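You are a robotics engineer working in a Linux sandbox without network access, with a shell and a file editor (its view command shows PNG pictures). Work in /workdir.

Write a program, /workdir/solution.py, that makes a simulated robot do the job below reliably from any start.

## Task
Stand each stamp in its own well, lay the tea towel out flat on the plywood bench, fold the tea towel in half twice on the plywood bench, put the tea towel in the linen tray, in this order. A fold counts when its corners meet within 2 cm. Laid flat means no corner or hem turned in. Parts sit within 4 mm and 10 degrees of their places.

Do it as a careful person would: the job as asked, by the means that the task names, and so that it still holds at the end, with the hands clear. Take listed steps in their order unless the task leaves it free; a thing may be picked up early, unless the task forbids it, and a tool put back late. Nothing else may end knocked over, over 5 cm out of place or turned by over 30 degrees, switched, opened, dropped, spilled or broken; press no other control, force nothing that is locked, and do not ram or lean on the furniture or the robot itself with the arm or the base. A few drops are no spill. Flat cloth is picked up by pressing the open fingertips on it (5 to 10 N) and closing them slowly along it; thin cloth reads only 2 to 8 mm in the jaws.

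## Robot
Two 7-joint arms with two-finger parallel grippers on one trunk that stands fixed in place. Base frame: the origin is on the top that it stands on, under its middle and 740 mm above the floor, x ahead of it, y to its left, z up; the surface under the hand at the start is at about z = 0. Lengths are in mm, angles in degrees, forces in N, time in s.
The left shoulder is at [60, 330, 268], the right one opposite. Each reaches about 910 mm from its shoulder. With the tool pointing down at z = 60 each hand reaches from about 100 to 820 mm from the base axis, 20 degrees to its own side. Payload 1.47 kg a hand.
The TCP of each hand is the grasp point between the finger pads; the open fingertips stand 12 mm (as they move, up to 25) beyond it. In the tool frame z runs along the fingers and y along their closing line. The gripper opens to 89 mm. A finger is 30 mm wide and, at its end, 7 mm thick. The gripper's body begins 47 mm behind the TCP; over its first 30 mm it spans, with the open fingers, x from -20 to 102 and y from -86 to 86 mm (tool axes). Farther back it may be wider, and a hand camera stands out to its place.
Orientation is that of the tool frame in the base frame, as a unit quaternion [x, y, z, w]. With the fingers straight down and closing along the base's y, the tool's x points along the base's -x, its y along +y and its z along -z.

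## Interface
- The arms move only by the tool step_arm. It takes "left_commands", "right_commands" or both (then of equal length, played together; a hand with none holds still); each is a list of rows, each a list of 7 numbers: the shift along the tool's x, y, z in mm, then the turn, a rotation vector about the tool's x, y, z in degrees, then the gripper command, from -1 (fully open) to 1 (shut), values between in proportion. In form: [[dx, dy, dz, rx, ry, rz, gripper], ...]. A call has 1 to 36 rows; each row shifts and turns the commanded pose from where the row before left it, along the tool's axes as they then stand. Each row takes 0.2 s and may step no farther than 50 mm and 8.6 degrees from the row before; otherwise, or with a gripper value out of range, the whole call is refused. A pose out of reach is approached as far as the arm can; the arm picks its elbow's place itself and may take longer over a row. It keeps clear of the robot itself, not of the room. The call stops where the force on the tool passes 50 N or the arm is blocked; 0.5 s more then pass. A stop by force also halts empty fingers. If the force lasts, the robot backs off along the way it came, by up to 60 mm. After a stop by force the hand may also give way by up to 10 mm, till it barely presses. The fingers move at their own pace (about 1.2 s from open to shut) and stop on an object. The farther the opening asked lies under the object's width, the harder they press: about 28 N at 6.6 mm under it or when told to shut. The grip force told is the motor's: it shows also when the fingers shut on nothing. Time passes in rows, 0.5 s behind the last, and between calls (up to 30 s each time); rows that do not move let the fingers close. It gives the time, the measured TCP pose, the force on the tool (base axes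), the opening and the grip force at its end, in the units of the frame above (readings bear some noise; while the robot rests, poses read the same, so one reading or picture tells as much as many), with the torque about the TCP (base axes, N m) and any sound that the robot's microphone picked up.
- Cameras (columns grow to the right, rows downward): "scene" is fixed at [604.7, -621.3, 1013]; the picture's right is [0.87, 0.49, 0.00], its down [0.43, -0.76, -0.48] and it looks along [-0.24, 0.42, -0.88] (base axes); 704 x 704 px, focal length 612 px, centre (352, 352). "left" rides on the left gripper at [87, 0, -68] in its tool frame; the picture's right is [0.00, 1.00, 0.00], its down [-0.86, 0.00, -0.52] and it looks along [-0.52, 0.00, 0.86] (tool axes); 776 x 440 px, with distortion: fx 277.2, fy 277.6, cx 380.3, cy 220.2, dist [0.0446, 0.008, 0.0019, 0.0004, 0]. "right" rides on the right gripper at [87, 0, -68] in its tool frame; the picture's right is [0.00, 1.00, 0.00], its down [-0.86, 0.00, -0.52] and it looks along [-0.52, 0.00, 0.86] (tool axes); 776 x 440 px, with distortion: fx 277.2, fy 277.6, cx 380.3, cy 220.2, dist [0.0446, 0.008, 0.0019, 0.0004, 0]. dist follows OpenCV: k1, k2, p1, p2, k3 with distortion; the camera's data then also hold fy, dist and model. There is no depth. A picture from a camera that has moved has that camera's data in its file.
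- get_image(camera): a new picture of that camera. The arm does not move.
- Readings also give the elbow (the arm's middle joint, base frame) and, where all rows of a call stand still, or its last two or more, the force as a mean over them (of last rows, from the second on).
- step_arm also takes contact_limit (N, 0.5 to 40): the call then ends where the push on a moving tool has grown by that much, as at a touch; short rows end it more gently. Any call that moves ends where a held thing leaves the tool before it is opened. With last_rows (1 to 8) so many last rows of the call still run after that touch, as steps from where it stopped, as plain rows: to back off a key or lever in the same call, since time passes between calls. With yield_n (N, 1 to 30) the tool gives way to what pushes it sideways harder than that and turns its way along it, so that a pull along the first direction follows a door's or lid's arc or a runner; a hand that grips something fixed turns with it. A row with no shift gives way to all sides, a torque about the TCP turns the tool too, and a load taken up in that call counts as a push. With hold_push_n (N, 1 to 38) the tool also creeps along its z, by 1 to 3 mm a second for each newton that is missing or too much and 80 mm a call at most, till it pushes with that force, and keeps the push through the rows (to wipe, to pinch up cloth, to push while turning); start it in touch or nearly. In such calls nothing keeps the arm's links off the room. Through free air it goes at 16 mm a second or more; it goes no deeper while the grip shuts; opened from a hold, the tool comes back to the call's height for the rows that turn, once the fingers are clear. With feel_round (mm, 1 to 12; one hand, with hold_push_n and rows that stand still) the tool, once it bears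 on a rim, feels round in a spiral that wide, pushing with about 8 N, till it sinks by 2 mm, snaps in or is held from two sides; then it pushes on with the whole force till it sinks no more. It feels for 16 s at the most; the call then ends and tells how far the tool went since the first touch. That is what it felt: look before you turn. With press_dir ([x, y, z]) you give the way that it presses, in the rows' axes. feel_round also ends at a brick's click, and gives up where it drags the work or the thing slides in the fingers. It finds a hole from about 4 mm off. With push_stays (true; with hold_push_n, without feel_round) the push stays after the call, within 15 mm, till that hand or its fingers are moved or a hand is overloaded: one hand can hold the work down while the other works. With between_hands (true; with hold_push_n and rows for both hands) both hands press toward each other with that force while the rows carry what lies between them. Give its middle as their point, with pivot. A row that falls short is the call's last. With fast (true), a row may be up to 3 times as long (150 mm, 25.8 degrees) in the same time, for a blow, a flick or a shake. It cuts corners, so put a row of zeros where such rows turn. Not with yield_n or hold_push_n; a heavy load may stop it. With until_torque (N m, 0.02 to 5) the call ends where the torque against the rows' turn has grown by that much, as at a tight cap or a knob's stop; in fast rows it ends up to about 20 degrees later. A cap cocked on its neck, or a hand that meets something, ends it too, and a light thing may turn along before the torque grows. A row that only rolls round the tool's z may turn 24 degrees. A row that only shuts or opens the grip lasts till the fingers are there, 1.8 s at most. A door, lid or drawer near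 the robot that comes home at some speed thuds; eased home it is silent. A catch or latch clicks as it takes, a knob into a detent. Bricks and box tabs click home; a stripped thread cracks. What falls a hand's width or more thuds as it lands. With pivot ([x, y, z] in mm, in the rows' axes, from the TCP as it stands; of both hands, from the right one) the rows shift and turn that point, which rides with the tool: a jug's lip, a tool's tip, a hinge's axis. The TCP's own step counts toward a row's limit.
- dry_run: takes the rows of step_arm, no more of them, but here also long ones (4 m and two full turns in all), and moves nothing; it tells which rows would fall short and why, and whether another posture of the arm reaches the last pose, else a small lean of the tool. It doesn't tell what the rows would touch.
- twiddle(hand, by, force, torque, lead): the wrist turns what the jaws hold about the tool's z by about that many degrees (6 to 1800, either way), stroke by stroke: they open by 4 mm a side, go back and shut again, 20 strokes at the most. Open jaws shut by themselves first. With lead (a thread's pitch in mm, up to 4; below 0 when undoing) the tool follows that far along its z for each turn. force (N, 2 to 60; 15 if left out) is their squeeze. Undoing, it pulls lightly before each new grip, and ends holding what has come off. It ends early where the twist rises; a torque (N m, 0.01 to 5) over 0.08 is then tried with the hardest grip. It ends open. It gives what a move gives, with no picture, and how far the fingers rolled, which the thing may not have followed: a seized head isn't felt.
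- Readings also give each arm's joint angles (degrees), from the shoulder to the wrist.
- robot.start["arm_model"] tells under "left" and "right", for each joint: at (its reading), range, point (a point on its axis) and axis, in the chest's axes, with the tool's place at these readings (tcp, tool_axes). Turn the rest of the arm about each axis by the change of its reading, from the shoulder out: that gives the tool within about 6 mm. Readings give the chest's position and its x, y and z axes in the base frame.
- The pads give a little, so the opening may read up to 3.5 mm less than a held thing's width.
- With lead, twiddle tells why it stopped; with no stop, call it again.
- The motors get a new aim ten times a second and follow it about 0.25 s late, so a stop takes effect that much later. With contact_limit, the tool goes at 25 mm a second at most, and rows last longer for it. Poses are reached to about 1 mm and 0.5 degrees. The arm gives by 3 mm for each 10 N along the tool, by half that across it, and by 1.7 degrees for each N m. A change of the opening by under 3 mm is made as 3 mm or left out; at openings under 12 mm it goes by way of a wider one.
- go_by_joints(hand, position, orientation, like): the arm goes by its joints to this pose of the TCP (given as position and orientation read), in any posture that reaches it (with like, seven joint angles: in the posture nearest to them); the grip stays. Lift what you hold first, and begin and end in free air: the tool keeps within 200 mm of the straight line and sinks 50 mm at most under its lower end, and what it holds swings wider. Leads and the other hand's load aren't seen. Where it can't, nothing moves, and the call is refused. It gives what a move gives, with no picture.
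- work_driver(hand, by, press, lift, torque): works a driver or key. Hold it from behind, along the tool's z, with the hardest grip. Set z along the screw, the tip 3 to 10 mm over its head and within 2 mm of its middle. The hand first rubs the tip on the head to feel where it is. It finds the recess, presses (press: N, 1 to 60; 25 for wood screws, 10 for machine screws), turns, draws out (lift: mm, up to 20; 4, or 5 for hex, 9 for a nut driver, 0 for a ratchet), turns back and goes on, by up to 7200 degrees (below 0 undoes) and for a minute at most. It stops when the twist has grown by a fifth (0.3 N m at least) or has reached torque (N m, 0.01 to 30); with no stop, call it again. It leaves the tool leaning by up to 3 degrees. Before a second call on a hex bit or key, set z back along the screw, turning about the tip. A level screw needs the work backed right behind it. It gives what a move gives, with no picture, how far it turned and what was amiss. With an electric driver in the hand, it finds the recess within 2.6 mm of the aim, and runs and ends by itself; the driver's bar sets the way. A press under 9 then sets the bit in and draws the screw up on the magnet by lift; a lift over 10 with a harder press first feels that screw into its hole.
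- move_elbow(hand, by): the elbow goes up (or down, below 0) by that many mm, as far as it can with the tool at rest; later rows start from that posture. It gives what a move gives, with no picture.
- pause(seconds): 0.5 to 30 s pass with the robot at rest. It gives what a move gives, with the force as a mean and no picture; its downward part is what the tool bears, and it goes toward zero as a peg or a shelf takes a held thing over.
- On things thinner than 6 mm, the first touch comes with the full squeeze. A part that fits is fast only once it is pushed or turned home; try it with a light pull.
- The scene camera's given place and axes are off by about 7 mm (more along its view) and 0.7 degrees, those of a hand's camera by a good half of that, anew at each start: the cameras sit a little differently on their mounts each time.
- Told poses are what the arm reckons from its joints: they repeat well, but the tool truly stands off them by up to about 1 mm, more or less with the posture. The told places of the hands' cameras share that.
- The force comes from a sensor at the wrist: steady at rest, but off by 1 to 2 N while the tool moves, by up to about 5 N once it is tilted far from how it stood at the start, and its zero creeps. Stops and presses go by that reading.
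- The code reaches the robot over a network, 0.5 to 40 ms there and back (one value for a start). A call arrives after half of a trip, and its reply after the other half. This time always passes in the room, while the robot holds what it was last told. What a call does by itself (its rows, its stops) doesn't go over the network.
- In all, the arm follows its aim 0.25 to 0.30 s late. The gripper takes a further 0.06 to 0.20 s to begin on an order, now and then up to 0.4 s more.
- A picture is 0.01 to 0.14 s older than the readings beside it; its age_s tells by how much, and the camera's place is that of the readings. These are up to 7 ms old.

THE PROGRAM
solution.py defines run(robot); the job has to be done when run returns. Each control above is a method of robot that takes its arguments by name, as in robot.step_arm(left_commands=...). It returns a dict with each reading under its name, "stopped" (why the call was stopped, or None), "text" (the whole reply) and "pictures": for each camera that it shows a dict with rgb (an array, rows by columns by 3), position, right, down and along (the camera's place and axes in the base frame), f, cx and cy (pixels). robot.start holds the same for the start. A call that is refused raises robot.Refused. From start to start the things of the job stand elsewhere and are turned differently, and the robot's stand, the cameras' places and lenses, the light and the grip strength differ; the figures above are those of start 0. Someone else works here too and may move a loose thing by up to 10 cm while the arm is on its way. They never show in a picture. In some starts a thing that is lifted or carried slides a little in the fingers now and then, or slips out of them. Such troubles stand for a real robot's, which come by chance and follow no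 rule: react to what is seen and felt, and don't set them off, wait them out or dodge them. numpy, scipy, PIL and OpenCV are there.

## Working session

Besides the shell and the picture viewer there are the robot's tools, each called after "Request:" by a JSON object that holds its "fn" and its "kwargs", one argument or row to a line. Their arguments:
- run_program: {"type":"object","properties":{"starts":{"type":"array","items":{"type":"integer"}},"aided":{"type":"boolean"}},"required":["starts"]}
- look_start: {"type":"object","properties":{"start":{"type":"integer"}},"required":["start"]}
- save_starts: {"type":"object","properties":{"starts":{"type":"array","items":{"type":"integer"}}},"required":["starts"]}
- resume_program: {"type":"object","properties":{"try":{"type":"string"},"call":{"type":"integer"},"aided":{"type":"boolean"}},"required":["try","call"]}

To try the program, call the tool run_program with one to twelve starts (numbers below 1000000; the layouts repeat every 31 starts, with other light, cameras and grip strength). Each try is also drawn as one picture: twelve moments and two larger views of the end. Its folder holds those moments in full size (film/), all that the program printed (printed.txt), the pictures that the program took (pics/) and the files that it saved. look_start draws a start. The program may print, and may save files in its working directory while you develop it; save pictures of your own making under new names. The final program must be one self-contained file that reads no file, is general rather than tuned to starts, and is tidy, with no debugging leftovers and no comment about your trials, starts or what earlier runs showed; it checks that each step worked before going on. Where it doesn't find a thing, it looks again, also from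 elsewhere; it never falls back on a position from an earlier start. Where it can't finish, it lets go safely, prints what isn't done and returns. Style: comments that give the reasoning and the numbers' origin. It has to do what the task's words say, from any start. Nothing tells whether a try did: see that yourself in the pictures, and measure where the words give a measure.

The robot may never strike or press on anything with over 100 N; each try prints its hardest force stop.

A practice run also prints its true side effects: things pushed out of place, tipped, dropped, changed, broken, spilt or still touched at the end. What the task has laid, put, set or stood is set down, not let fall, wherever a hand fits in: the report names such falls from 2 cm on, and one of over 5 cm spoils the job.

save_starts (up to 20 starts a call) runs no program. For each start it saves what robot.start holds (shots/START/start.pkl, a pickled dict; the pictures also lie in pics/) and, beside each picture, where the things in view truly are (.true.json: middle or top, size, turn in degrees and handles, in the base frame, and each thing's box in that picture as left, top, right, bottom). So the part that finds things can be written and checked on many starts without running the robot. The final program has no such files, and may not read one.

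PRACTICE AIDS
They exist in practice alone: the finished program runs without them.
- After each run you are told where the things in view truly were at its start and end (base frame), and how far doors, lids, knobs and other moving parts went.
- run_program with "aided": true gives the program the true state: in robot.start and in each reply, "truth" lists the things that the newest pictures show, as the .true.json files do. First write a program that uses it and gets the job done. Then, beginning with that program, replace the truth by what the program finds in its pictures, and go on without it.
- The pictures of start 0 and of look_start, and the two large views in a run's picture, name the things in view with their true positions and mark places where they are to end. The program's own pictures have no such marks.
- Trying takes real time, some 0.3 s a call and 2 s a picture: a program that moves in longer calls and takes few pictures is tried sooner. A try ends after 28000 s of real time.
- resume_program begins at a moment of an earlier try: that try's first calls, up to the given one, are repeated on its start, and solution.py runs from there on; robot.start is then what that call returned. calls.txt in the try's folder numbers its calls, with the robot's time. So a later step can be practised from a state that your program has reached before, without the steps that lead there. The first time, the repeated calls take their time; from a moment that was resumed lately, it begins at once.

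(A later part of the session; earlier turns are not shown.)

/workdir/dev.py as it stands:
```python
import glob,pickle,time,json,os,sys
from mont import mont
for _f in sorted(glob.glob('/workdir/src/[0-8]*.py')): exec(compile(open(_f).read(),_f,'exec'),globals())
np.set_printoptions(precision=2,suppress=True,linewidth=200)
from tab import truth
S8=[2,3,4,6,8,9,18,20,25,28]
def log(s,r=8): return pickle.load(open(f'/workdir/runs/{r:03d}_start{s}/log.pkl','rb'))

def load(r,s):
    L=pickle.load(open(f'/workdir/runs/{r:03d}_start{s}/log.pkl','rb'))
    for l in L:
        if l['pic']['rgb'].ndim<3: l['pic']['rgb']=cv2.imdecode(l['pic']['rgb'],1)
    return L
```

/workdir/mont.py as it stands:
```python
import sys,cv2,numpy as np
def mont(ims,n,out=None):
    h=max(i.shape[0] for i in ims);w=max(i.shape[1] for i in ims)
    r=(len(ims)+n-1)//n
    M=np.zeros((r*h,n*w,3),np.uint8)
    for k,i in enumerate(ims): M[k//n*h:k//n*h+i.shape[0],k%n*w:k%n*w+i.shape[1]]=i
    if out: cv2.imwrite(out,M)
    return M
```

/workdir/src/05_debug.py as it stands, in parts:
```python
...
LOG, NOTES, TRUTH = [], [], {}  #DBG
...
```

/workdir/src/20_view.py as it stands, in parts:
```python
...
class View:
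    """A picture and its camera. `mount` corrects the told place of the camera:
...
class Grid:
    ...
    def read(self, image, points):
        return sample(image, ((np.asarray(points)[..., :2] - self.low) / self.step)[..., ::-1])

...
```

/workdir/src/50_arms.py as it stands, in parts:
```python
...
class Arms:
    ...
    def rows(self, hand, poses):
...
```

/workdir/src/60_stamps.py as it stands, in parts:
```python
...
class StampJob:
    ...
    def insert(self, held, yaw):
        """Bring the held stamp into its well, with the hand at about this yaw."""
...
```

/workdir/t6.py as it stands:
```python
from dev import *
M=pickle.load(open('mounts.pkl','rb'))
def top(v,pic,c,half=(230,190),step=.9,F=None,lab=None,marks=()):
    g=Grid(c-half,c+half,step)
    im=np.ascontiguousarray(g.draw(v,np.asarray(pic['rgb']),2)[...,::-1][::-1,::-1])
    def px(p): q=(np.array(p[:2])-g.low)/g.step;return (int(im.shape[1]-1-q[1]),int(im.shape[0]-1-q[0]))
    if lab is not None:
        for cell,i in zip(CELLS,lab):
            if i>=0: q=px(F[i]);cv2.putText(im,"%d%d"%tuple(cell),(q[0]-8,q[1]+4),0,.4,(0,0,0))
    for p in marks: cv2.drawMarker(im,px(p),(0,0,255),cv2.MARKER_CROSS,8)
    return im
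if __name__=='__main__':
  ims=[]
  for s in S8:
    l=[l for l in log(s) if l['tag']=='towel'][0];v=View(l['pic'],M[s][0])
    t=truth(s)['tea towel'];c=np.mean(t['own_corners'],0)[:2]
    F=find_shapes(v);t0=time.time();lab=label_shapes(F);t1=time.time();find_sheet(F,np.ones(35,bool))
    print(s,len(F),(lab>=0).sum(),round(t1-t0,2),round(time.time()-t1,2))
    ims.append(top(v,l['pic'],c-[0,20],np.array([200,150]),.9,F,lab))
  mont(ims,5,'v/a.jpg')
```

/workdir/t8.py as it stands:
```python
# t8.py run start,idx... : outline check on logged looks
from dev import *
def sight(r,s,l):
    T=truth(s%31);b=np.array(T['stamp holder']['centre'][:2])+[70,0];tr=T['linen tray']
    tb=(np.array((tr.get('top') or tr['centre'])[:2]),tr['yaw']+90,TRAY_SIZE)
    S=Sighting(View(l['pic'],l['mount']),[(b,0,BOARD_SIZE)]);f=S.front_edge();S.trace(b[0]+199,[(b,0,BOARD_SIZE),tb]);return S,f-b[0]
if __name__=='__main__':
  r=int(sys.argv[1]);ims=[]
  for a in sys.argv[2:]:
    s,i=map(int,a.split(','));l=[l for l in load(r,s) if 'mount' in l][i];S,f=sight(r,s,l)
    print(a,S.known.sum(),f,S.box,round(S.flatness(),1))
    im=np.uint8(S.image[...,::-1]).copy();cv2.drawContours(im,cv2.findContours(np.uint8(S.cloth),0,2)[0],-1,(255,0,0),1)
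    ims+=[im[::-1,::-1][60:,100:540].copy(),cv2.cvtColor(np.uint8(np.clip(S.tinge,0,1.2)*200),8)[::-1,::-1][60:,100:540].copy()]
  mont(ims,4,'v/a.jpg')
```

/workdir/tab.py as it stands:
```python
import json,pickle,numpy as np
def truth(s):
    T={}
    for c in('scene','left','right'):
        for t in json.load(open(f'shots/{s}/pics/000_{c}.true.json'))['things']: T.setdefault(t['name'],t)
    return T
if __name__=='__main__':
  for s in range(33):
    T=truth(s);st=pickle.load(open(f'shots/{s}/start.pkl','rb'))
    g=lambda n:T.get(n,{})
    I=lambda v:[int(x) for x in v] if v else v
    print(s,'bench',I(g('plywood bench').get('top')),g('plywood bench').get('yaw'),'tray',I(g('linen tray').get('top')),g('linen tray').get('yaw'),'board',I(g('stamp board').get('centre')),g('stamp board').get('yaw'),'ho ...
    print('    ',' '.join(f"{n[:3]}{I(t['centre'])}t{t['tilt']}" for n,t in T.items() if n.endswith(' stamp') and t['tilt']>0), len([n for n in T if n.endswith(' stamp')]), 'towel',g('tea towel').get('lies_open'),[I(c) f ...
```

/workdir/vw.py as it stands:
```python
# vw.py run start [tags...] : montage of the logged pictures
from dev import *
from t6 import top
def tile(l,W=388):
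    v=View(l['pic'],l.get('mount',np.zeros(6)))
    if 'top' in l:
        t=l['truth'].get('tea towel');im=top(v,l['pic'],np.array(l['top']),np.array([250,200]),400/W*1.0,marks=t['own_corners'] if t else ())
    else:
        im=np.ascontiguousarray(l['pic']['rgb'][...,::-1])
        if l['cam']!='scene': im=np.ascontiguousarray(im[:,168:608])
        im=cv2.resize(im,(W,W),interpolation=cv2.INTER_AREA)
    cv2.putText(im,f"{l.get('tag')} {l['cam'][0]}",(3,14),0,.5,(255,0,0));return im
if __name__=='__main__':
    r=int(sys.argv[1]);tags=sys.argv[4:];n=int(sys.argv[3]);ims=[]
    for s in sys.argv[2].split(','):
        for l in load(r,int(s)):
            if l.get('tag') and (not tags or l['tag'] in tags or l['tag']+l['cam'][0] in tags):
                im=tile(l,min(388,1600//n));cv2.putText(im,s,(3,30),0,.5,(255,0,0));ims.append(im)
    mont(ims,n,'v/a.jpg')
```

```bash
cd /workdir; cat > an3.py <<'E'
import re,sys,glob,ast,numpy as np
r=int(sys.argv[1]);rows=[]
for f in sorted(glob.glob(f'runs/{r:03d}_start*/notes.txt')):
    s=f.split('start')[1].split('/')[0];cur=None;seq=''
    for l in open(f):
        if l.startswith('EXP grip'):
            a=l.split(None,4);cur=dict(s=s,g=a[2],r=a[3],w=a[4].strip(),out='');rows.append(cur);seq+=' '+a[2]
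        elif l.startswith('EXP dirty'): cur=None;seq+=' dirty'
        elif l.startswith('EXP tug'): cur=None;seq+=' tug'
        elif l.startswith('EXP trouble'):
            seq+='!'+('' if cur else '('+l[12:].strip()[-42:]+')')
            if cur: cur['out']+='T:'+l[12:].strip().replace('stopped in ','')[:40];cur=None
        elif l.startswith('EXP laid') and cur: cur['out']+=re.search(r'\[.*?\]',l).group(0);cur['tips']=np.array(ast.literal_eval(l[l.index('[['):]))
        elif l.startswith('  TRUTH') and cur and 'tips' in cur and l.split()[1] in('S','F1','F2','T'):
            t=ast.literal_eval(l[l.index('('):]);c=np.array(t[2])
            cur['c']=' '.join(str((c[np.linalg.norm(c-p,axis=1).argmin()]-[p[0],p[1],0]).tolist()) for p in cur['tips'])+' '+l.split()[1]
        elif l.startswith('EXP seen') or l.startswith('EXP F'):
            if cur: cur['out']+=' '+cur.get('c','')+' '+re.sub(r'np.float64|\[inf, inf, inf, inf\]','',l[9:].strip() if 'seen' in l else l.strip()).split(', [')[0]
            cur=None
    print(s,seq)
for x in sorted(rows,key=lambda x:(x['g'],x['r'])): print(x['g'],x['r'],x['s'],x['w'],x['out'][:110])
E
python3 an3.py 15
```

```text
0  dirty P26 P34 P42 dirty R28 R36! dirty tug tug dirty R44 tug tug tug tug
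1  dirty P34 dirty P42 dirty R28 R36 R44 dirty dirty D36 DP46 P26 P34 R44!
15  dirty P26 P34 tug dirty P42 dirty tug dirty R28! dirty tug tug!(no hold) tug tug dirty
16  tug dirty DP46 dirty P26! P34 P42 tug!(no hold) tug dirty R28! dirty R36! tug!( thing left the tool; the commanded pose i) tug!(no hold) tug
17  dirty P42 dirty dirty dirty tug tug dirty R28 tug!(no hold) dirty R36 dirty tug tug tug
18  dirty dirty R28! R36 R44 dirty dirty dirty dirty dirty dirty D36! DP46 dirty P26 R36 R44 P42!
22  dirty R36 dirty R44 dirty D36! DP46 P26 P34 P42 P34 P42 P42!
23  tug dirty R28 dirty R36 dirty dirty R44 D36! DP46 P26! tug dirty tug tug tug
26  dirty!(the left arm fell short) tug tug tug tug tug!(no hold) tug!(no hold) tug!(no hold) tug tug tug tug tug tug dirty tug
30  dirty D36 DP46 dirty!(no hold) dirty!(no hold) dirty!(no hold) dirty!(no hold) dirty!(no hold) dirty!(no hold) dirty!(no hold) dirty!(no hold) dirty!(no hold) dirty!(no hold) dirty!(no hold) dirty!(no hold) dirty!(no hold)
5  tug dirty dirty P42 R28! R36! dirty!(no hold) dirty R44 D36! dirty!(no hold) dirty DP46 P26! P34
7  tug dirty P34 P42 tug dirty R28 R36 R44 tug dirty D36! DP46 P26! R36!
D36 a 1 [2.3, 2.3] [0.7, 2.3] [3, 13, 17] [9, -14, 3] S inf (0.94
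D36 a 18 [0.0, 3.2] T:no hold
D36 a 22 [2.4, 0.0] T:no hold
D36 a 30 [5.0, 4.0] [4.0, 2.3] [13, 13, 3] [0, -27, 4] S inf (0.91
D36 a 5 [2.4, 1.9] T:row 3 (right hand): the held thing left 
D36 c 23 [0.0, 2.5] T:no hold
D36 c 7 [3.3, 0.0] T:no hold
DP46 a 23 [3.1, 2.5] [2.5, 2.5] [-4, 10, 5] [-5, -11, 2] S inf (0.89
DP46 a 7 [2.4, 2.0] [2.4, 2.0] [-14, 0, 2] [12, -14, 7] S inf (0.9
DP46 b 1 [2.3, 5.0] [2.3, 2.0] [-37, 4, 3] [-27, -17, 15] S inf (0.9
DP46 b 16 [2.4, 5.1] [2.4, 2.1] [-42, -5, 9] [-19, -23, 29] S inf (0.92
DP46 b 18 [2.3, 3.2] [2.1, 3.2] [-30, -4, 34] [-36, -10, 2] S inf (0.89
DP46 b 22 [2.4, 2.4] [2.4, 2.0] [-24, -1, 3] [-23, -27, 7] S inf (0.91
DP46 b 30 [3.3, 2.0] [2.3, 2.0] [-44, 9, 10] [-75, -11, 12] S 66.9 (0.98
DP46 b 5 [2.9, 2.9] [1.9, 2.9] [-31, 16, 18] [-31, -5, 12] S inf (0.93
P26 a 0 [6.5, 2.0] [2.3, 2.0] [-29, 7, 15] [-10, -9, 14] S 8.4 (0.98
P26 b 23 [1.9, 0.0] T:no hold
P26 b 7 [1.5, 1.1] T:row 36 (right hand): the held thing left
P26 c 1 [1.7, 1.7] [1.7, 1.7] [-20, 3, 1] [11, -6, 20] S 24.9 (0.97
P26 c 15 [2.4, 2.0] [2.0, 2.0] [-20, 4, 14] [13, -11, 18] S inf (0.93
P26 c 16 [0.3, 2.1] T:no hold
P26 c 18 [1.6, 2.3] [1.6, 2.3] [-8, 11, 2] [-8, -14, 18] S 13.8 (1.0
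P26 c 22 [2.0, 5.6] [1.5, 2.0] [-13, 12, 1] [-9, -8, 14] S inf (0.99
P26 c 5 [0.0, 1.7] T:no hold
P34 a 1 [2.3, 2.3] [2.3, 2.3] [-1, -6, 3] [2, -12, 6] F1 EXP F1 [218 339] [69, 54, 290, 291, 328, 262]
P34 a 15 [2.4, 2.4] [2.4, 2.4] [-16, 14, 14] [-31, -16, 15] S inf (0.96
P34 a 16 [3.3, 6.3] [2.7, 2.4] [-22, 11, 16] [-21, -3, 20] S 8.8 (1.0
P34 a 22 [2.4, 2.4] [2.4, 2.4] [-13, -6, 11] [-25, -17, 15] S 17.1 (1.0
P34 a 22 [2.8, 2.4] [2.8, 2.4] [-9, -9, 11] [-9, -10, 6] F1 EXP F1 [218 331] [43, 33, 305, 288, 317, 279]
P34 a 5 [8.9, 2.4] [2.9, 2.4] [-19, 6, 19] [-26, -16, 15] S inf (1.0
P34 a 7 [2.4, 2.4] [2.4, 2.4] [-21, 17, 15] [-30, -13, 15] S inf (1.0
P34 b 0 [2.3, 2.3] [2.3, 2.3] [-44, 14, 10] [-60, -15, 15] S 7.7 (0.99
P34 b 1 [2.3, 2.3] [2.3, 2.3] [-48, 15, 16] [-49, -17, 15] S 64.6 (0.93
P42 a 22 [3.2, 4.1] [2.8, 3.2] [-108, 80, 14] [5, 25, 13] F2 EXP F2 [433 354] [43, 65, 25, 57, 69, 19]
P42 b 15 [10.8, 2.4] [10.0, 2.4] [-40, 6, 21] [-51, -17, 15] S inf (0.99
P42 b 16 [8.7, 3.3] [3.3, 2.7] [-51, 0, 12] [-57, -18, 14] S 35.5 (0.95
P42 b 17 [3.2, 3.2] [2.8, 3.2] [-48, 16, 16] [-51, -3, 27] S 64.6 (0.92
P42 b 22 [2.4, 3.6] [2.4, 3.2] [-54, 16, 13] [-46, -14, 15] S 13.3 (0.98
P42 b 7 [4.4, 7.3] [3.3, 2.4] [-53, 16, 15] [-58, -16, 15] S inf (0.97
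P42 c 0 [8.8, 2.9] [8.5, 2.9] [-19, 13, 9] [-14, 3, 19] S 16.2 (0.99
P42 c 1 [3.3, 2.6] [3.3, 2.6] [-19, 15, 13] [-16, -13, 16] S inf (0.95
P42 c 18 [0.0] T:no hold
P42 c 22 [0.0] T:no hold
P42 c 5 [2.4, 3.6] [1.9, 3.1] [-20, 17, 1] [-16, -16, 15] S inf (0.98
R28 a 0 [3.2, 4.9] [2.0, 2.3] [-6, 15, 19] [15, 2, 2] S inf (0.94
R28 a 1 [2.6, 2.6] [2.6, 2.6] [-38, 13, 15] [-20, -13, 17] S inf (0.98
R28 a 18 [0.0, 2.3] T:no hold
R28 a 5 [0.0, 0.0] T:no hold
R28 c 15 [0.0, 2.0] T:no hold
R28 c 16 [0.0, 2.7] T:no hold
R28 c 17 [2.8, 2.0] [2.4, 1.3] [16, 3, 23] [1, -9, 15] S inf (0.93
R28 c 23 [2.5, 2.8] [2.5, 2.8] [17, 14, 19] [-4, -11, 16] S inf (0.93
R28 c 7 [2.4, 2.4] [2.0, 2.4] [-7, 7, 29] [-31, -15, 9] S 9.4 (0.99
R36 a 16 [2.4, 2.1] T:row 35 (right hand): the held thing left
R36 a 17 [2.0, 2.0] [2.0, 2.0] [-18, 16, 22] [-6, 8, 21] S 29.0 (0.95
R36 a 18 [2.3, 2.8] [2.3, 2.8] [22, -5, 4] [24, -20, 9] F1 EXP F1 [205 340] [79, 76, 300, 298, 339, 274]
R36 a 23 [3.1, 2.8] [2.8, 2.8] [3, 16, 13] [-8, -11, 17] S inf (0.94
R36 a 7 [3.5, 2.4] [2.0, 2.4] [13, 13, 5] [-38, -7, 16] S inf (0.95
R36 a 7 [2.4, 3.5] [2.4, 2.9]T:row 18 (left hand): the arm was blocked 
R36 b 0 [2.9, 0.0] T:no hold
R36 b 1 [2.3, 5.0] [2.3, 2.3] [-14, -4, 18] [-47, -10, 16] S 30.7 (1.0
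R36 b 18 [4.8, 3.9] [2.3, 2.3] [-20, 11, 2] [-13, -9, 2] S inf (0.93
R36 b 22 [4.3, 3.6] [2.4, 2.4] [-52, 12, 18] [-53, -16, 15] S inf (0.92
R36 b 5 [2.4, 0.0] T:no hold
R44 a 18 [3.9, 3.9] [3.7, 3.9] [-108, 24, 4] [41, 14, 4] F2 EXP F2 [277 403] [76, 226, 242, 39, 57, 190]
R44 b 1 [4.0, 6.3] [3.3, 3.6]T:the left arm fell short
R44 b 23 [8.4, 2.8] [2.8, 2.8] [-71, 14, 8] [-62, -16, 14] S 1.1 (1.0
R44 b 7 [3.3, 5.3] [3.3, 2.9] [-10, 12, 3] [-30, -19, 7] S inf (0.91
R44 c 0 [2.9, 2.9] [2.9, 2.9] [26, 10, 10] [22, -14, 4] S inf (0.91
R44 c 1 [3.3, 2.6] [2.6, 2.6] [20, 18, 2] [21, -10, 12] S inf (0.91
R44 c 18 [2.8, 2.8] [2.8, 2.8] [26, 10, 4] [23, -15, 5] S inf (0.89
R44 c 22 [2.8, 2.8] [2.8, 2.8] [-13, -1, 29] [-12, -18, 15] S 67.3 (0.92
R44 c 5 [4.3, 3.6] [3.1, 3.6] [-23, 10, 15] [-38, -18, 16] S inf (1.0
```

```bash
cd /workdir && python3 vw.py 15 0,5,22 9 S F1 F2
```

```text
(no output)
```

View /workdir/v/a.jpg

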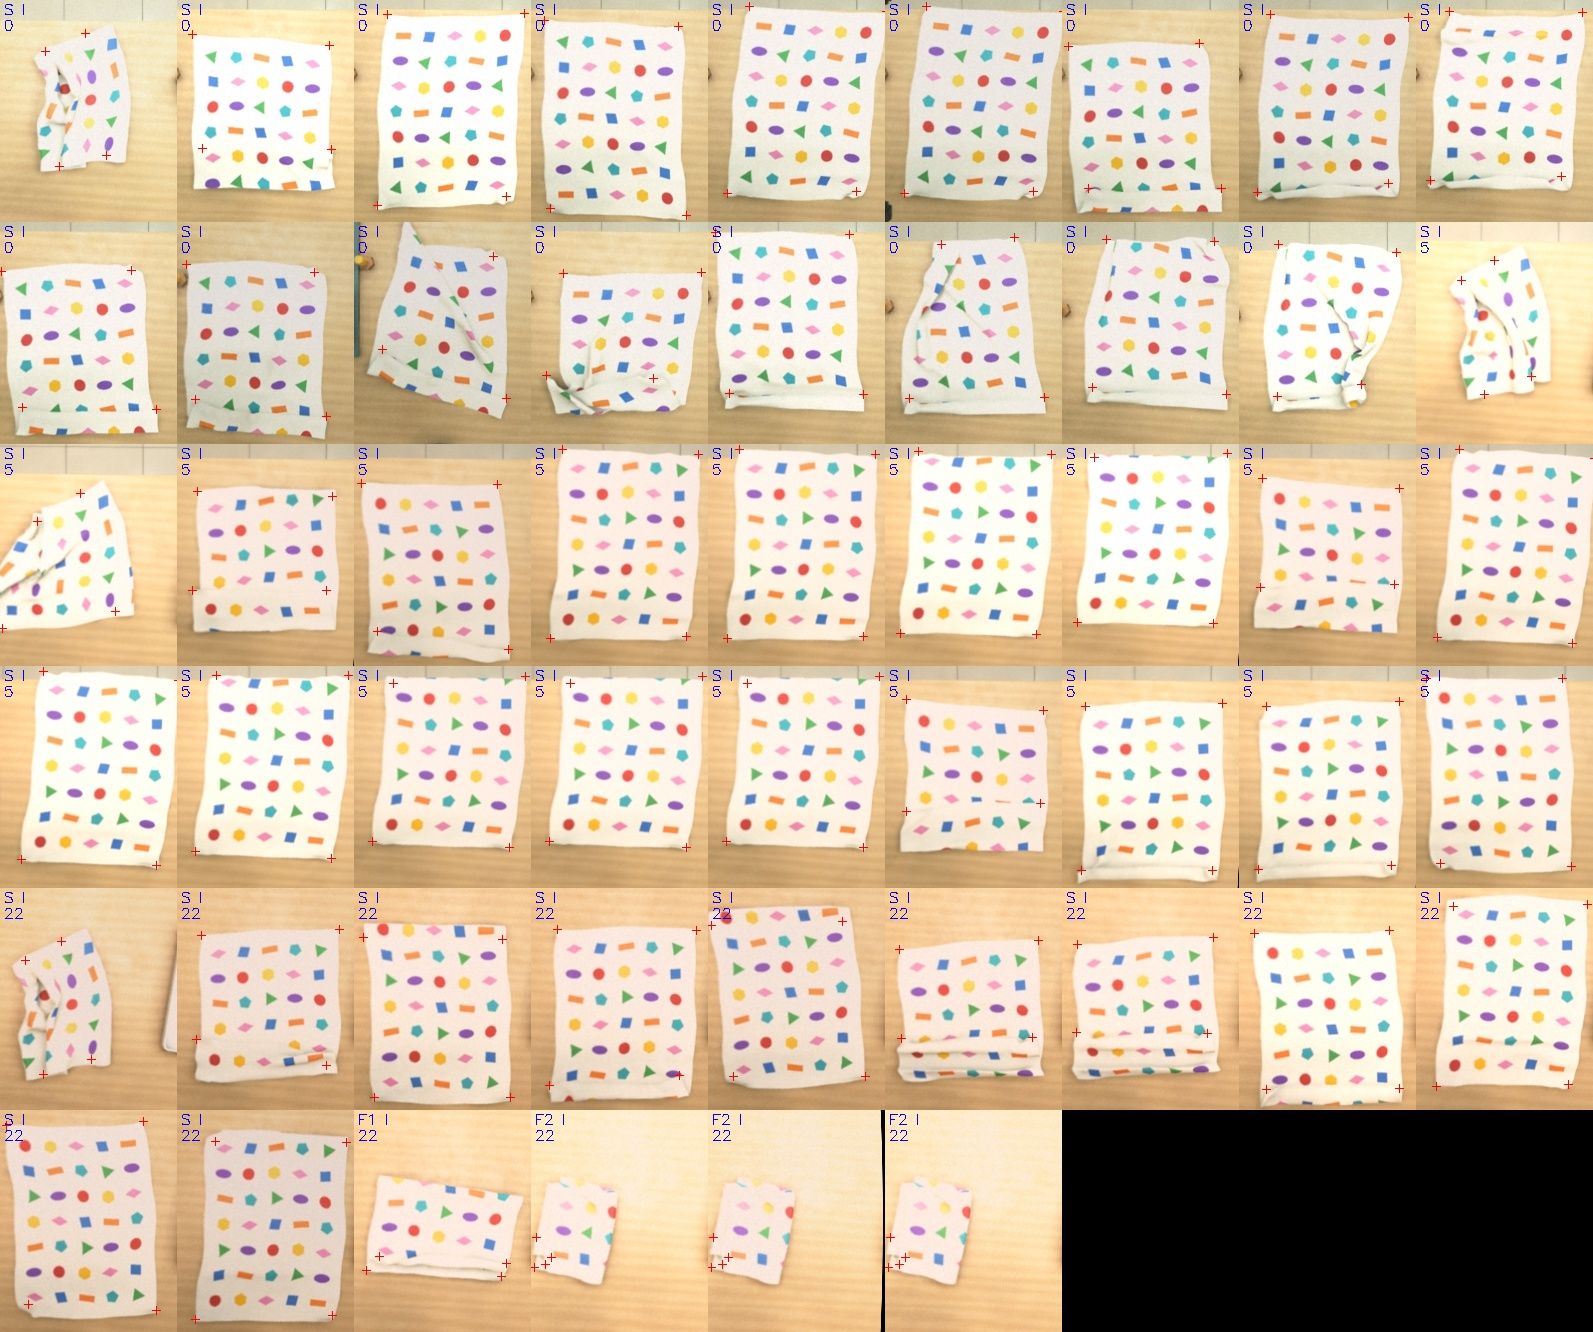

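```bash
cd /workdir && cat > /tmp/z.py <<'E'
import sys,re; sys.path.insert(0,'/workdir')
from dev import *
from t6 import top
want=[a.split(',') for a in sys.argv[2:]];r=int(sys.argv[1]);ims=[]
for s,g,*k in want:
    N=open(f'/workdir/runs/{r:03d}_start{s}/notes.txt').read();L=load(r,int(s))
    m=list(re.finditer('EXP grip '+g.replace('.',' '),N))[int(k[0]) if k else 0]
    ids=[int(x) for x in re.findall(r'pic (\d+)',N[m.end():])[:4]]
    for i in ids:
        l=L[i]
        if 'mount' in l:
            v=View(l['pic'],l['mount']);c=np.array(l['truth']['tea towel']['own_corners']);n=c[np.argsort(c[:,0])[:2],:2].mean(0)
            im=top(v,l['pic'],n+[40,0],np.array([90,180]),0.62,marks=c);im=cv2.resize(im,(560,280))
        else: im=cv2.resize(np.ascontiguousarray(l['pic']['rgb'][...,::-1])[60:340,240:520],(280,280))
        cv2.putText(im,f"{s} {g} {l.get('tag')}",(3,14),0,.5,(255,0,0));ims.append(im)
rows=[np.hstack(ims[i:i+4]) for i in range(0,len(ims),4)]
W=max(r.shape[1] for r in rows);cv2.imwrite('/workdir/v/a.jpg',np.vstack([np.pad(r,((0,0),(0,W-r.shape[1]),(0,0))) for r in rows]))
E
cp /tmp/z.py rel.py; python3 rel.py 15 16,P34.a 0,P34.b 23,R44.b 22,P42.b 22,P34.a,1 18,P26.c
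```

```text
(no output)
```

View /workdir/v/a.jpg

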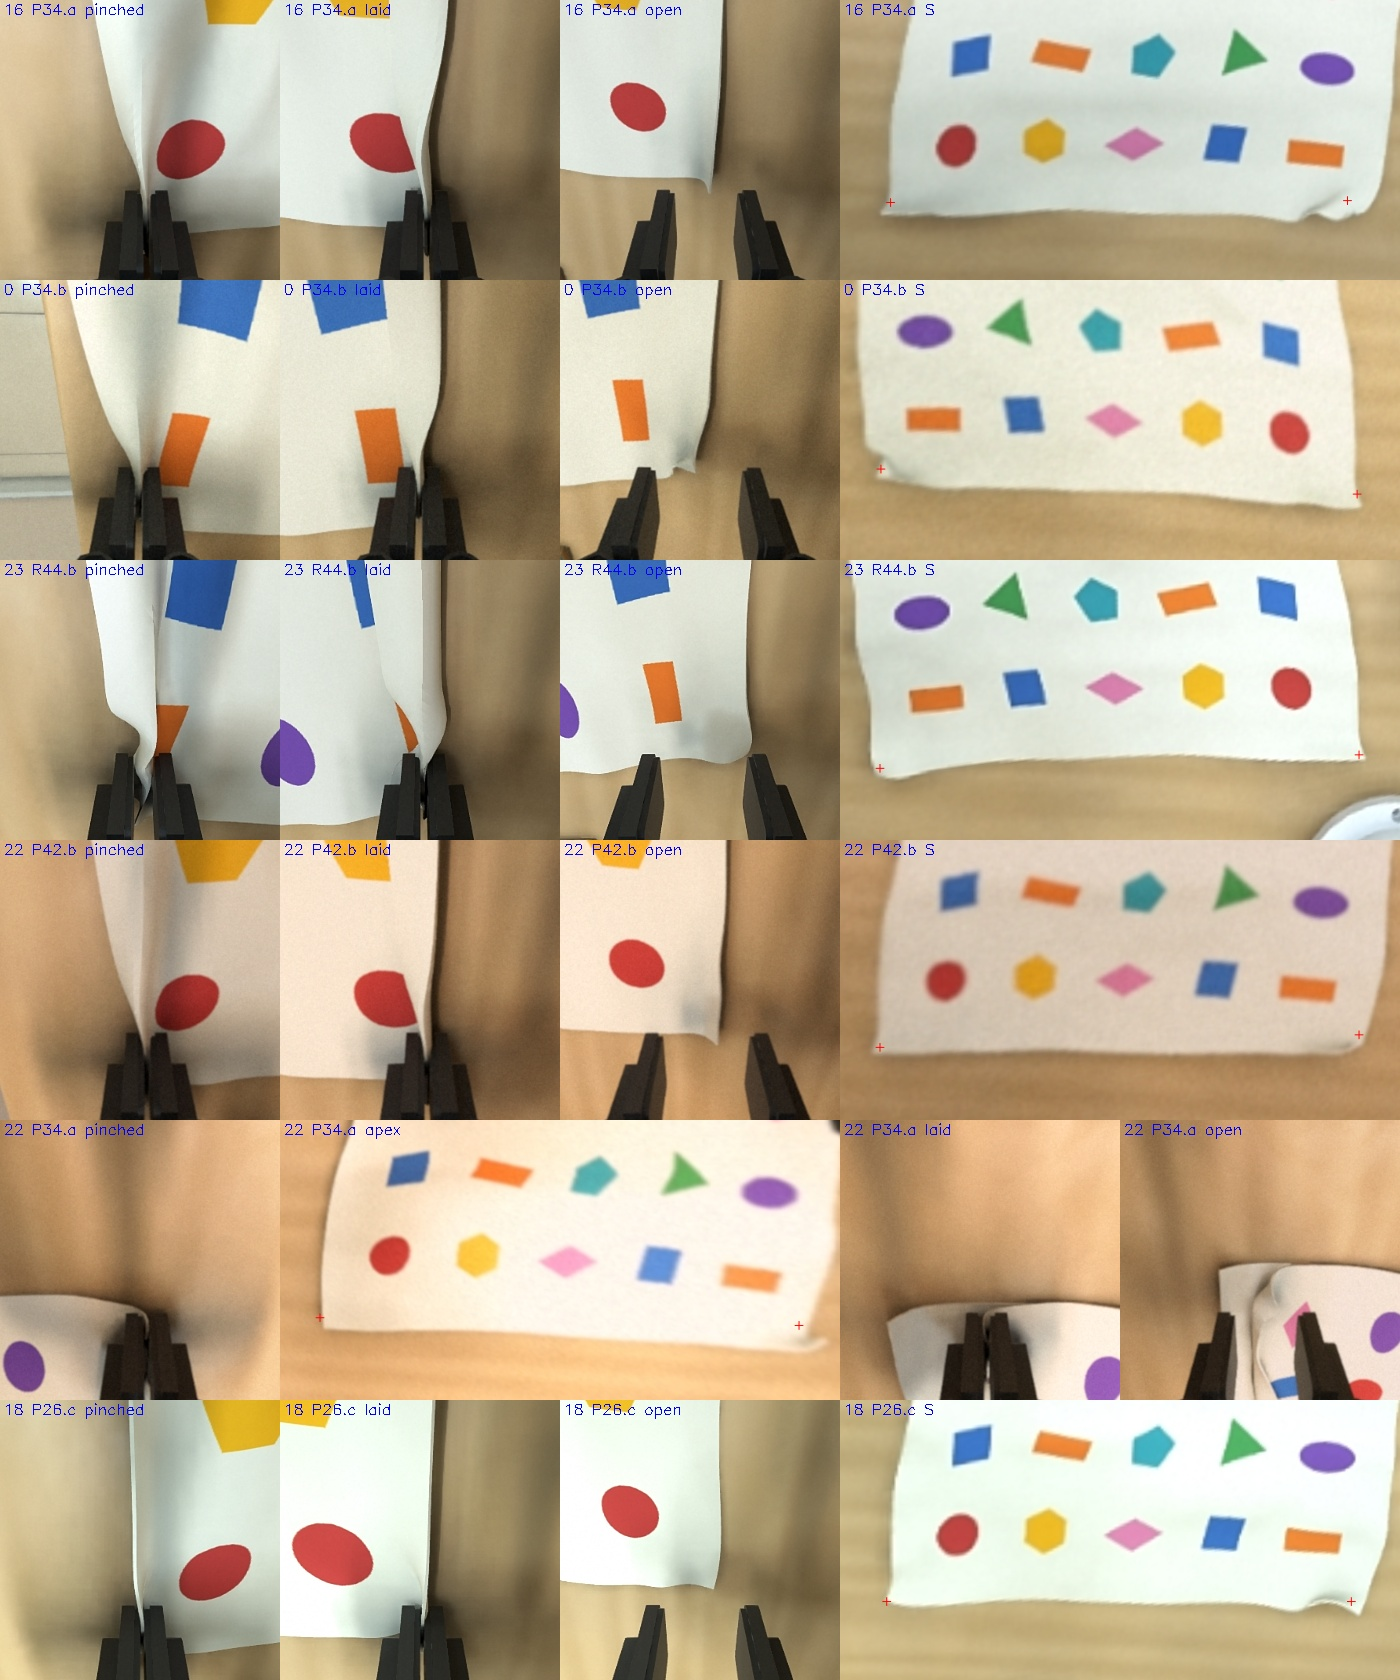

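```bash
cd /workdir && for s in 5 30; do echo == $s; awk '/^     t /{t=$2} /TRUTH (S|open|laid)/{print t, $0} /EXP (grip|dirty|tug)/{print}' runs/015_start$s/notes.txt | sed -n '10,48p' | cut -c1-130 | sed 's/TRUTH//; s/, /,/g' ; done | head -64
```

```text
== 5
EXP dirty
152.7    laid (0.88,29.0,[[549,140,1],[204,110,3],[178,-178,10],[547,-166,1]])
156.1    open (0.91,18.0,[[549,140,1],[215,105,4],[175,-192,8],[547,-166,1]])
165.4    S (0.91,18.0,[[549,140,1],[215,105,4],[175,-192,8],[547,-166,1]])
EXP grip P42 c [2.4,3.6]
199.7    laid (0.95,29.0,[[219,105,16],[626,86,-2],[614,-220,-11],[220,-193,4]])
203.1    open (0.98,16.0,[[199,113,1],[626,86,-2],[614,-220,-11],[203,-193,15]])
210.9    S (0.98,16.0,[[199,113,1],[626,86,-2],[614,-220,-11],[203,-193,15]])
EXP grip R28 a [0.0,0.0]
240.6    S (0.98,16.0,[[199,113,1],[626,86,-2],[614,-220,-11],[203,-193,15]])
EXP grip R36 b [2.4,0.0]
272.4    S (0.96,15.0,[[211,122,1],[621,82,-31],[615,-218,-20],[208,-184,15]])
EXP dirty
302.6    S (0.91,15.0,[[235,122,1],[608,84,-49],[616,-217,-38],[232,-185,15]])
EXP dirty
336.9    laid (0.76,21.0,[[561,105,1],[309,111,2],[320,-195,3],[538,-204,1]])
340.4    open (0.77,15.0,[[560,105,1],[314,109,4],[320,-194,3],[538,-204,1]])
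349.0    S (0.77,15.0,[[560,105,1],[314,109,4],[320,-194,3],[538,-204,1]])
EXP grip R44 c [4.3,3.6]
385.0    laid (0.94,18.0,[[225,112,5],[627,60,-11],[605,-245,1],[236,-188,1]])
388.4    open (1.0,15.0,[[202,109,15],[627,60,-11],[605,-245,1],[186,-197,15]])
396.2    S (1.0,16.0,[[202,109,15],[627,60,-11],[605,-245,1],[187,-197,16]])
398.8    S (1.0,16.0,[[202,109,15],[627,60,-11],[605,-245,1],[187,-197,16]])
EXP grip D36 a [2.4,1.9]
432.7    S (0.96,17.0,[[219,117,15],[616,69,-33],[618,-230,-13],[204,-191,17]])
EXP dirty
462.1    S (0.9,17.0,[[242,115,15],[599,68,-50],[614,-229,-43],[228,-193,17]])
464.6    S (0.9,17.0,[[242,115,15],[599,68,-50],[614,-229,-43],[228,-193,17]])
467.5    S (0.9,17.0,[[242,115,15],[599,68,-50],[614,-229,-43],[228,-193,17]])
EXP dirty
502.0    laid (0.75,19.0,[[562,109,1],[307,111,3],[324,-194,3],[537,-201,1]])
505.3    open (0.77,16.0,[[562,109,1],[309,109,4],[328,-194,3],[537,-201,1]])
514.3    S (0.77,16.0,[[562,109,1],[309,109,4],[328,-194,3],[537,-201,1]])
EXP grip DP46 b [2.9,2.9]
549.9    laid (0.92,21.0,[[211,99,6],[588,111,1],[596,-199,1],[211,-177,7]])
556.3    open (0.93,28.0,[[177,114,18],[548,105,1],[554,-204,1],[176,-183,12]])
563.5    S (0.93,28.0,[[177,114,18],[548,105,1],[554,-204,1],[176,-183,12]])
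EXP grip P26 c [0.0,1.7]
594.1    S (0.91,27.0,[[178,113,12],[548,96,1],[559,-204,1],[187,-186,12]])
== 30
EXP grip DP46 b [3.3,2.0]
171.7    laid (0.91,44.0,[[210,46,3],[599,-16,1],[565,-283,44],[208,-229,6]])
177.6    open (0.98,46.0,[[163,55,10],[588,-20,1],[542,-287,46],[132,-239,12]])
184.8    S (0.98,46.0,[[163,55,10],[588,-20,1],[542,-287,46],[132,-239,12]])
187.2    S (0.98,46.0,[[163,55,10],[588,-20,1],[542,-287,46],[132,-239,12]])
EXP dirty
217.1    S (0.99,36.0,[[170,60,6],[600,-25,1],[539,-300,36],[136,-233,12]])
219.6    S (0.99,36.0,[[170,60,6],[600,-25,1],[539,-300,36],[136,-233,12]])
EXP dirty
254.0    S (0.99,30.0,[[178,64,6],[607,-27,1],[541,-307,30],[140,-229,12]])
256.7    S (0.99,30.0,[[178,64,6],[607,-27,1],[541,-307,30],[140,-229,12]])
EXP dirty
292.4    S (0.99,30.0,[[189,70,6],[615,-31,1],[541,-308,30],[144,-223,12]])
294.8    S (0.99,30.0,[[189,70,6],[615,-31,1],[541,-308,30],[144,-223,12]])
EXP dirty
325.4    S (1.0,29.0,[[189,70,6],[615,-31,1],[543,-310,29],[144,-223,12]])
327.7    S (1.0,29.0,[[189,70,6],[615,-31,1],[543,-310,29],[144,-223,12]])
EXP dirty
359.2    S (1.0,29.0,[[189,70,6],[615,-31,1],[548,-314,29],[144,-223,12]])
361.4    S (1.0,29.0,[[189,70,6],[615,-31,1],[548,-314,29],[144,-223,12]])
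EXP dirty
391.2    S (1.0,28.0,[[189,70,6],[615,-31,1],[547,-314,28],[144,-223,12]])
393.8    S (1.0,28.0,[[189,70,6],[615,-31,1],[547,-314,28],[144,-223,12]])
```

```bash
cd /workdir && python3 vw.py 15 17,18,23 10 S F1
```

```text
(no output)
```

View /workdir/v/a.jpg

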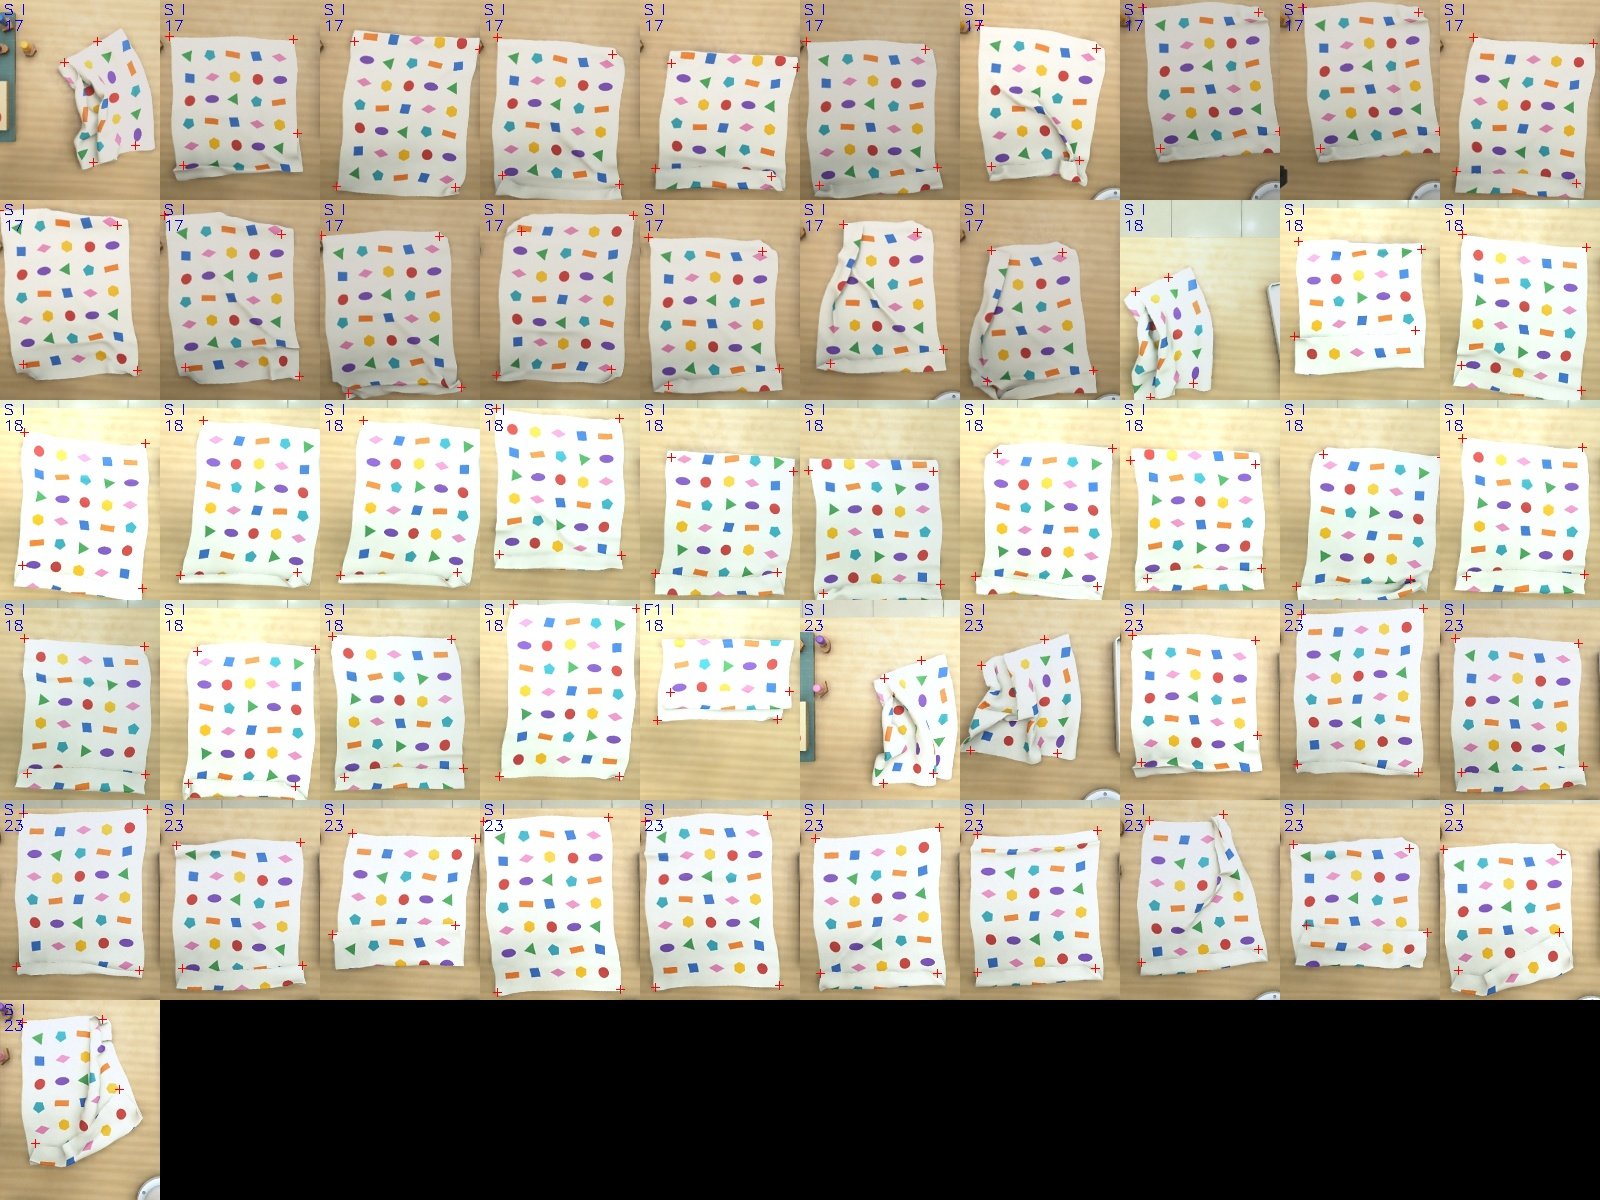

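```bash
cd /workdir && grep -B3 "EXP trouble the left arm" runs/015_start1/notes.txt | cut -c1-260; grep -B3 "EXP trouble the left arm" runs/015_start26/notes.txt | cut -c1-260; grep -B3 "forearm" runs/015_start7/notes.txt | cut -c1-260 | head -4; python3 - <<'E'
import glob,re,ast,numpy as np
for f in sorted(glob.glob('/workdir/runs/015_start*/notes.txt')):
    N=open(f).read()
    for m in re.finditer(r'EXP grip (P34|P42) (\w)(?:(?!EXP).)*?EXP laid \[.*?\] (\[\[.*?\]\]).*?TRUTH laid (\(.*?\))\n',N,re.S):
        tips=np.array(ast.literal_eval(m[3]));c=np.array(ast.literal_eval(m[4])[2]);far=c[np.argsort(-c[:,0])[:2]];far=far[np.argsort(-far[:,1])]
        if len(tips)==2: print(m[1],(far[:,0]-tips[:,0]),far[:,1]-tips[:,1]-[17,-17],end=' | ')
E
python3 t8.py 15 22,-1 18,-1 1,-1 17,-1
```

```text
     pic 66 left
  TRUTH open (0.26, 30.0, [[246, 181, 1], [258, 158, 22], [322, 163, 17], [243, 135, 8]])
     t 752.2 #300 l[437.7, 137.8, 210.1, -180.0, -1.4, 0.2] w36.3 F[17.9, 2.4, -9.2] E[218, 501, 453] r[334.1, 125.5, 199.4, -0.1, -2.9, 0.7] w35.6 F[-17.1, -1.8, 10.0] E[92, -220, 543] 
EXP trouble the left arm fell short
  TRUTH pinched (0.4, 41.0, [[541, -117, 1], [490, -22, 15], [226, -45, 1], [266, -160, 11]])
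     elbow right 52 [29.0, -287.9, 560.9] [28.0, -288.2, 561.0] [ 0.  -0.1  0.3  0.   0.   0.   0. ] 69.9
     t 74.7 #28 l[570.4, 73.8, 335.5, -90.3, -0.0, -0.5] w2.8 F[0.0, -0.2, -0.5] E[194, 264, 525] r[571.0, -185.8, 338.8, -89.8, 0.2, -0.5] w3.7 F[0.0, 0.4, -0.2] E[167, -310, 545] 
EXP trouble the left arm fell short
     t 653.9 #266 l[267.9, -17.0, 70.3, -82.2, -0.1, -0.2] w26.4 F[0.4, 0.2, 0.1] E[99, 269, 557] r[305.6, -295.2, 70.4, -262.3, 0.0, 0.2] w26.0 F[0.0, 0.5, 0.2] E[-26, -336, 553] 
     pic 62 left
  TRUTH open (0.51, 31.0, [[310, -313, 15], [292, -268, 22], [254, 28, 13], [251, -25, 31]])
     t 658.9 #268 l[376.8, 234.7, 284.0, -164.6, 0.1, 0.1] w88.9 F[0.1, 0.2, 0.2] E[-11, 413, 545] r[343.2, -409.9, 371.6, -192.3, -0.0, -0.2] w88.9 F[0.0, 0.8, 0.1] E[-72, -387, 529] stopped in row 18 (left hand): the arm was blocked (forearm on something out
P34 [404 403] [26 34] | P42 [404 392] [-53 -49] | P34 [344 370] [29 30] | P42 [390 372] [-19 -20] | P34 [2 1] [-28   2] | P34 [403 351] [17 38] | P42 [391 357] [38 59] | P34 [398 389] [-41 -34] | P42 [366 343] [11 24] | P42 [341 327] [-40 -39] | P34 [393 406] [28 34] | P42 [373 368] [-36 -22] | P34 [ 0 -1] [-27   4] | P42 [-156   28] [19 -4] | P42 [407 395] [-27 -26] | P34 [405 400] [17 20] | P34 [406 403] [-29 -26] | P42 [364 357] [37 35] | 22,-1 8 -22.5 (array([450.75, -36.95]), 4.981081962585449, array([397.68, 402.53])) inf
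18,-1 9 25.0 (array([411.  ,  31.25]), 0.0, array([279. , 415.5])) inf
1,-1 14 199.5 (array([355.2 , -27.84]), 1.6365771293640137, array([218.4 , 339.29])) inf
17,-1 27 198.0 (array([ 303.54, -120.37]), 5.147884368896484, array([384.74, 310.23])) inf
```

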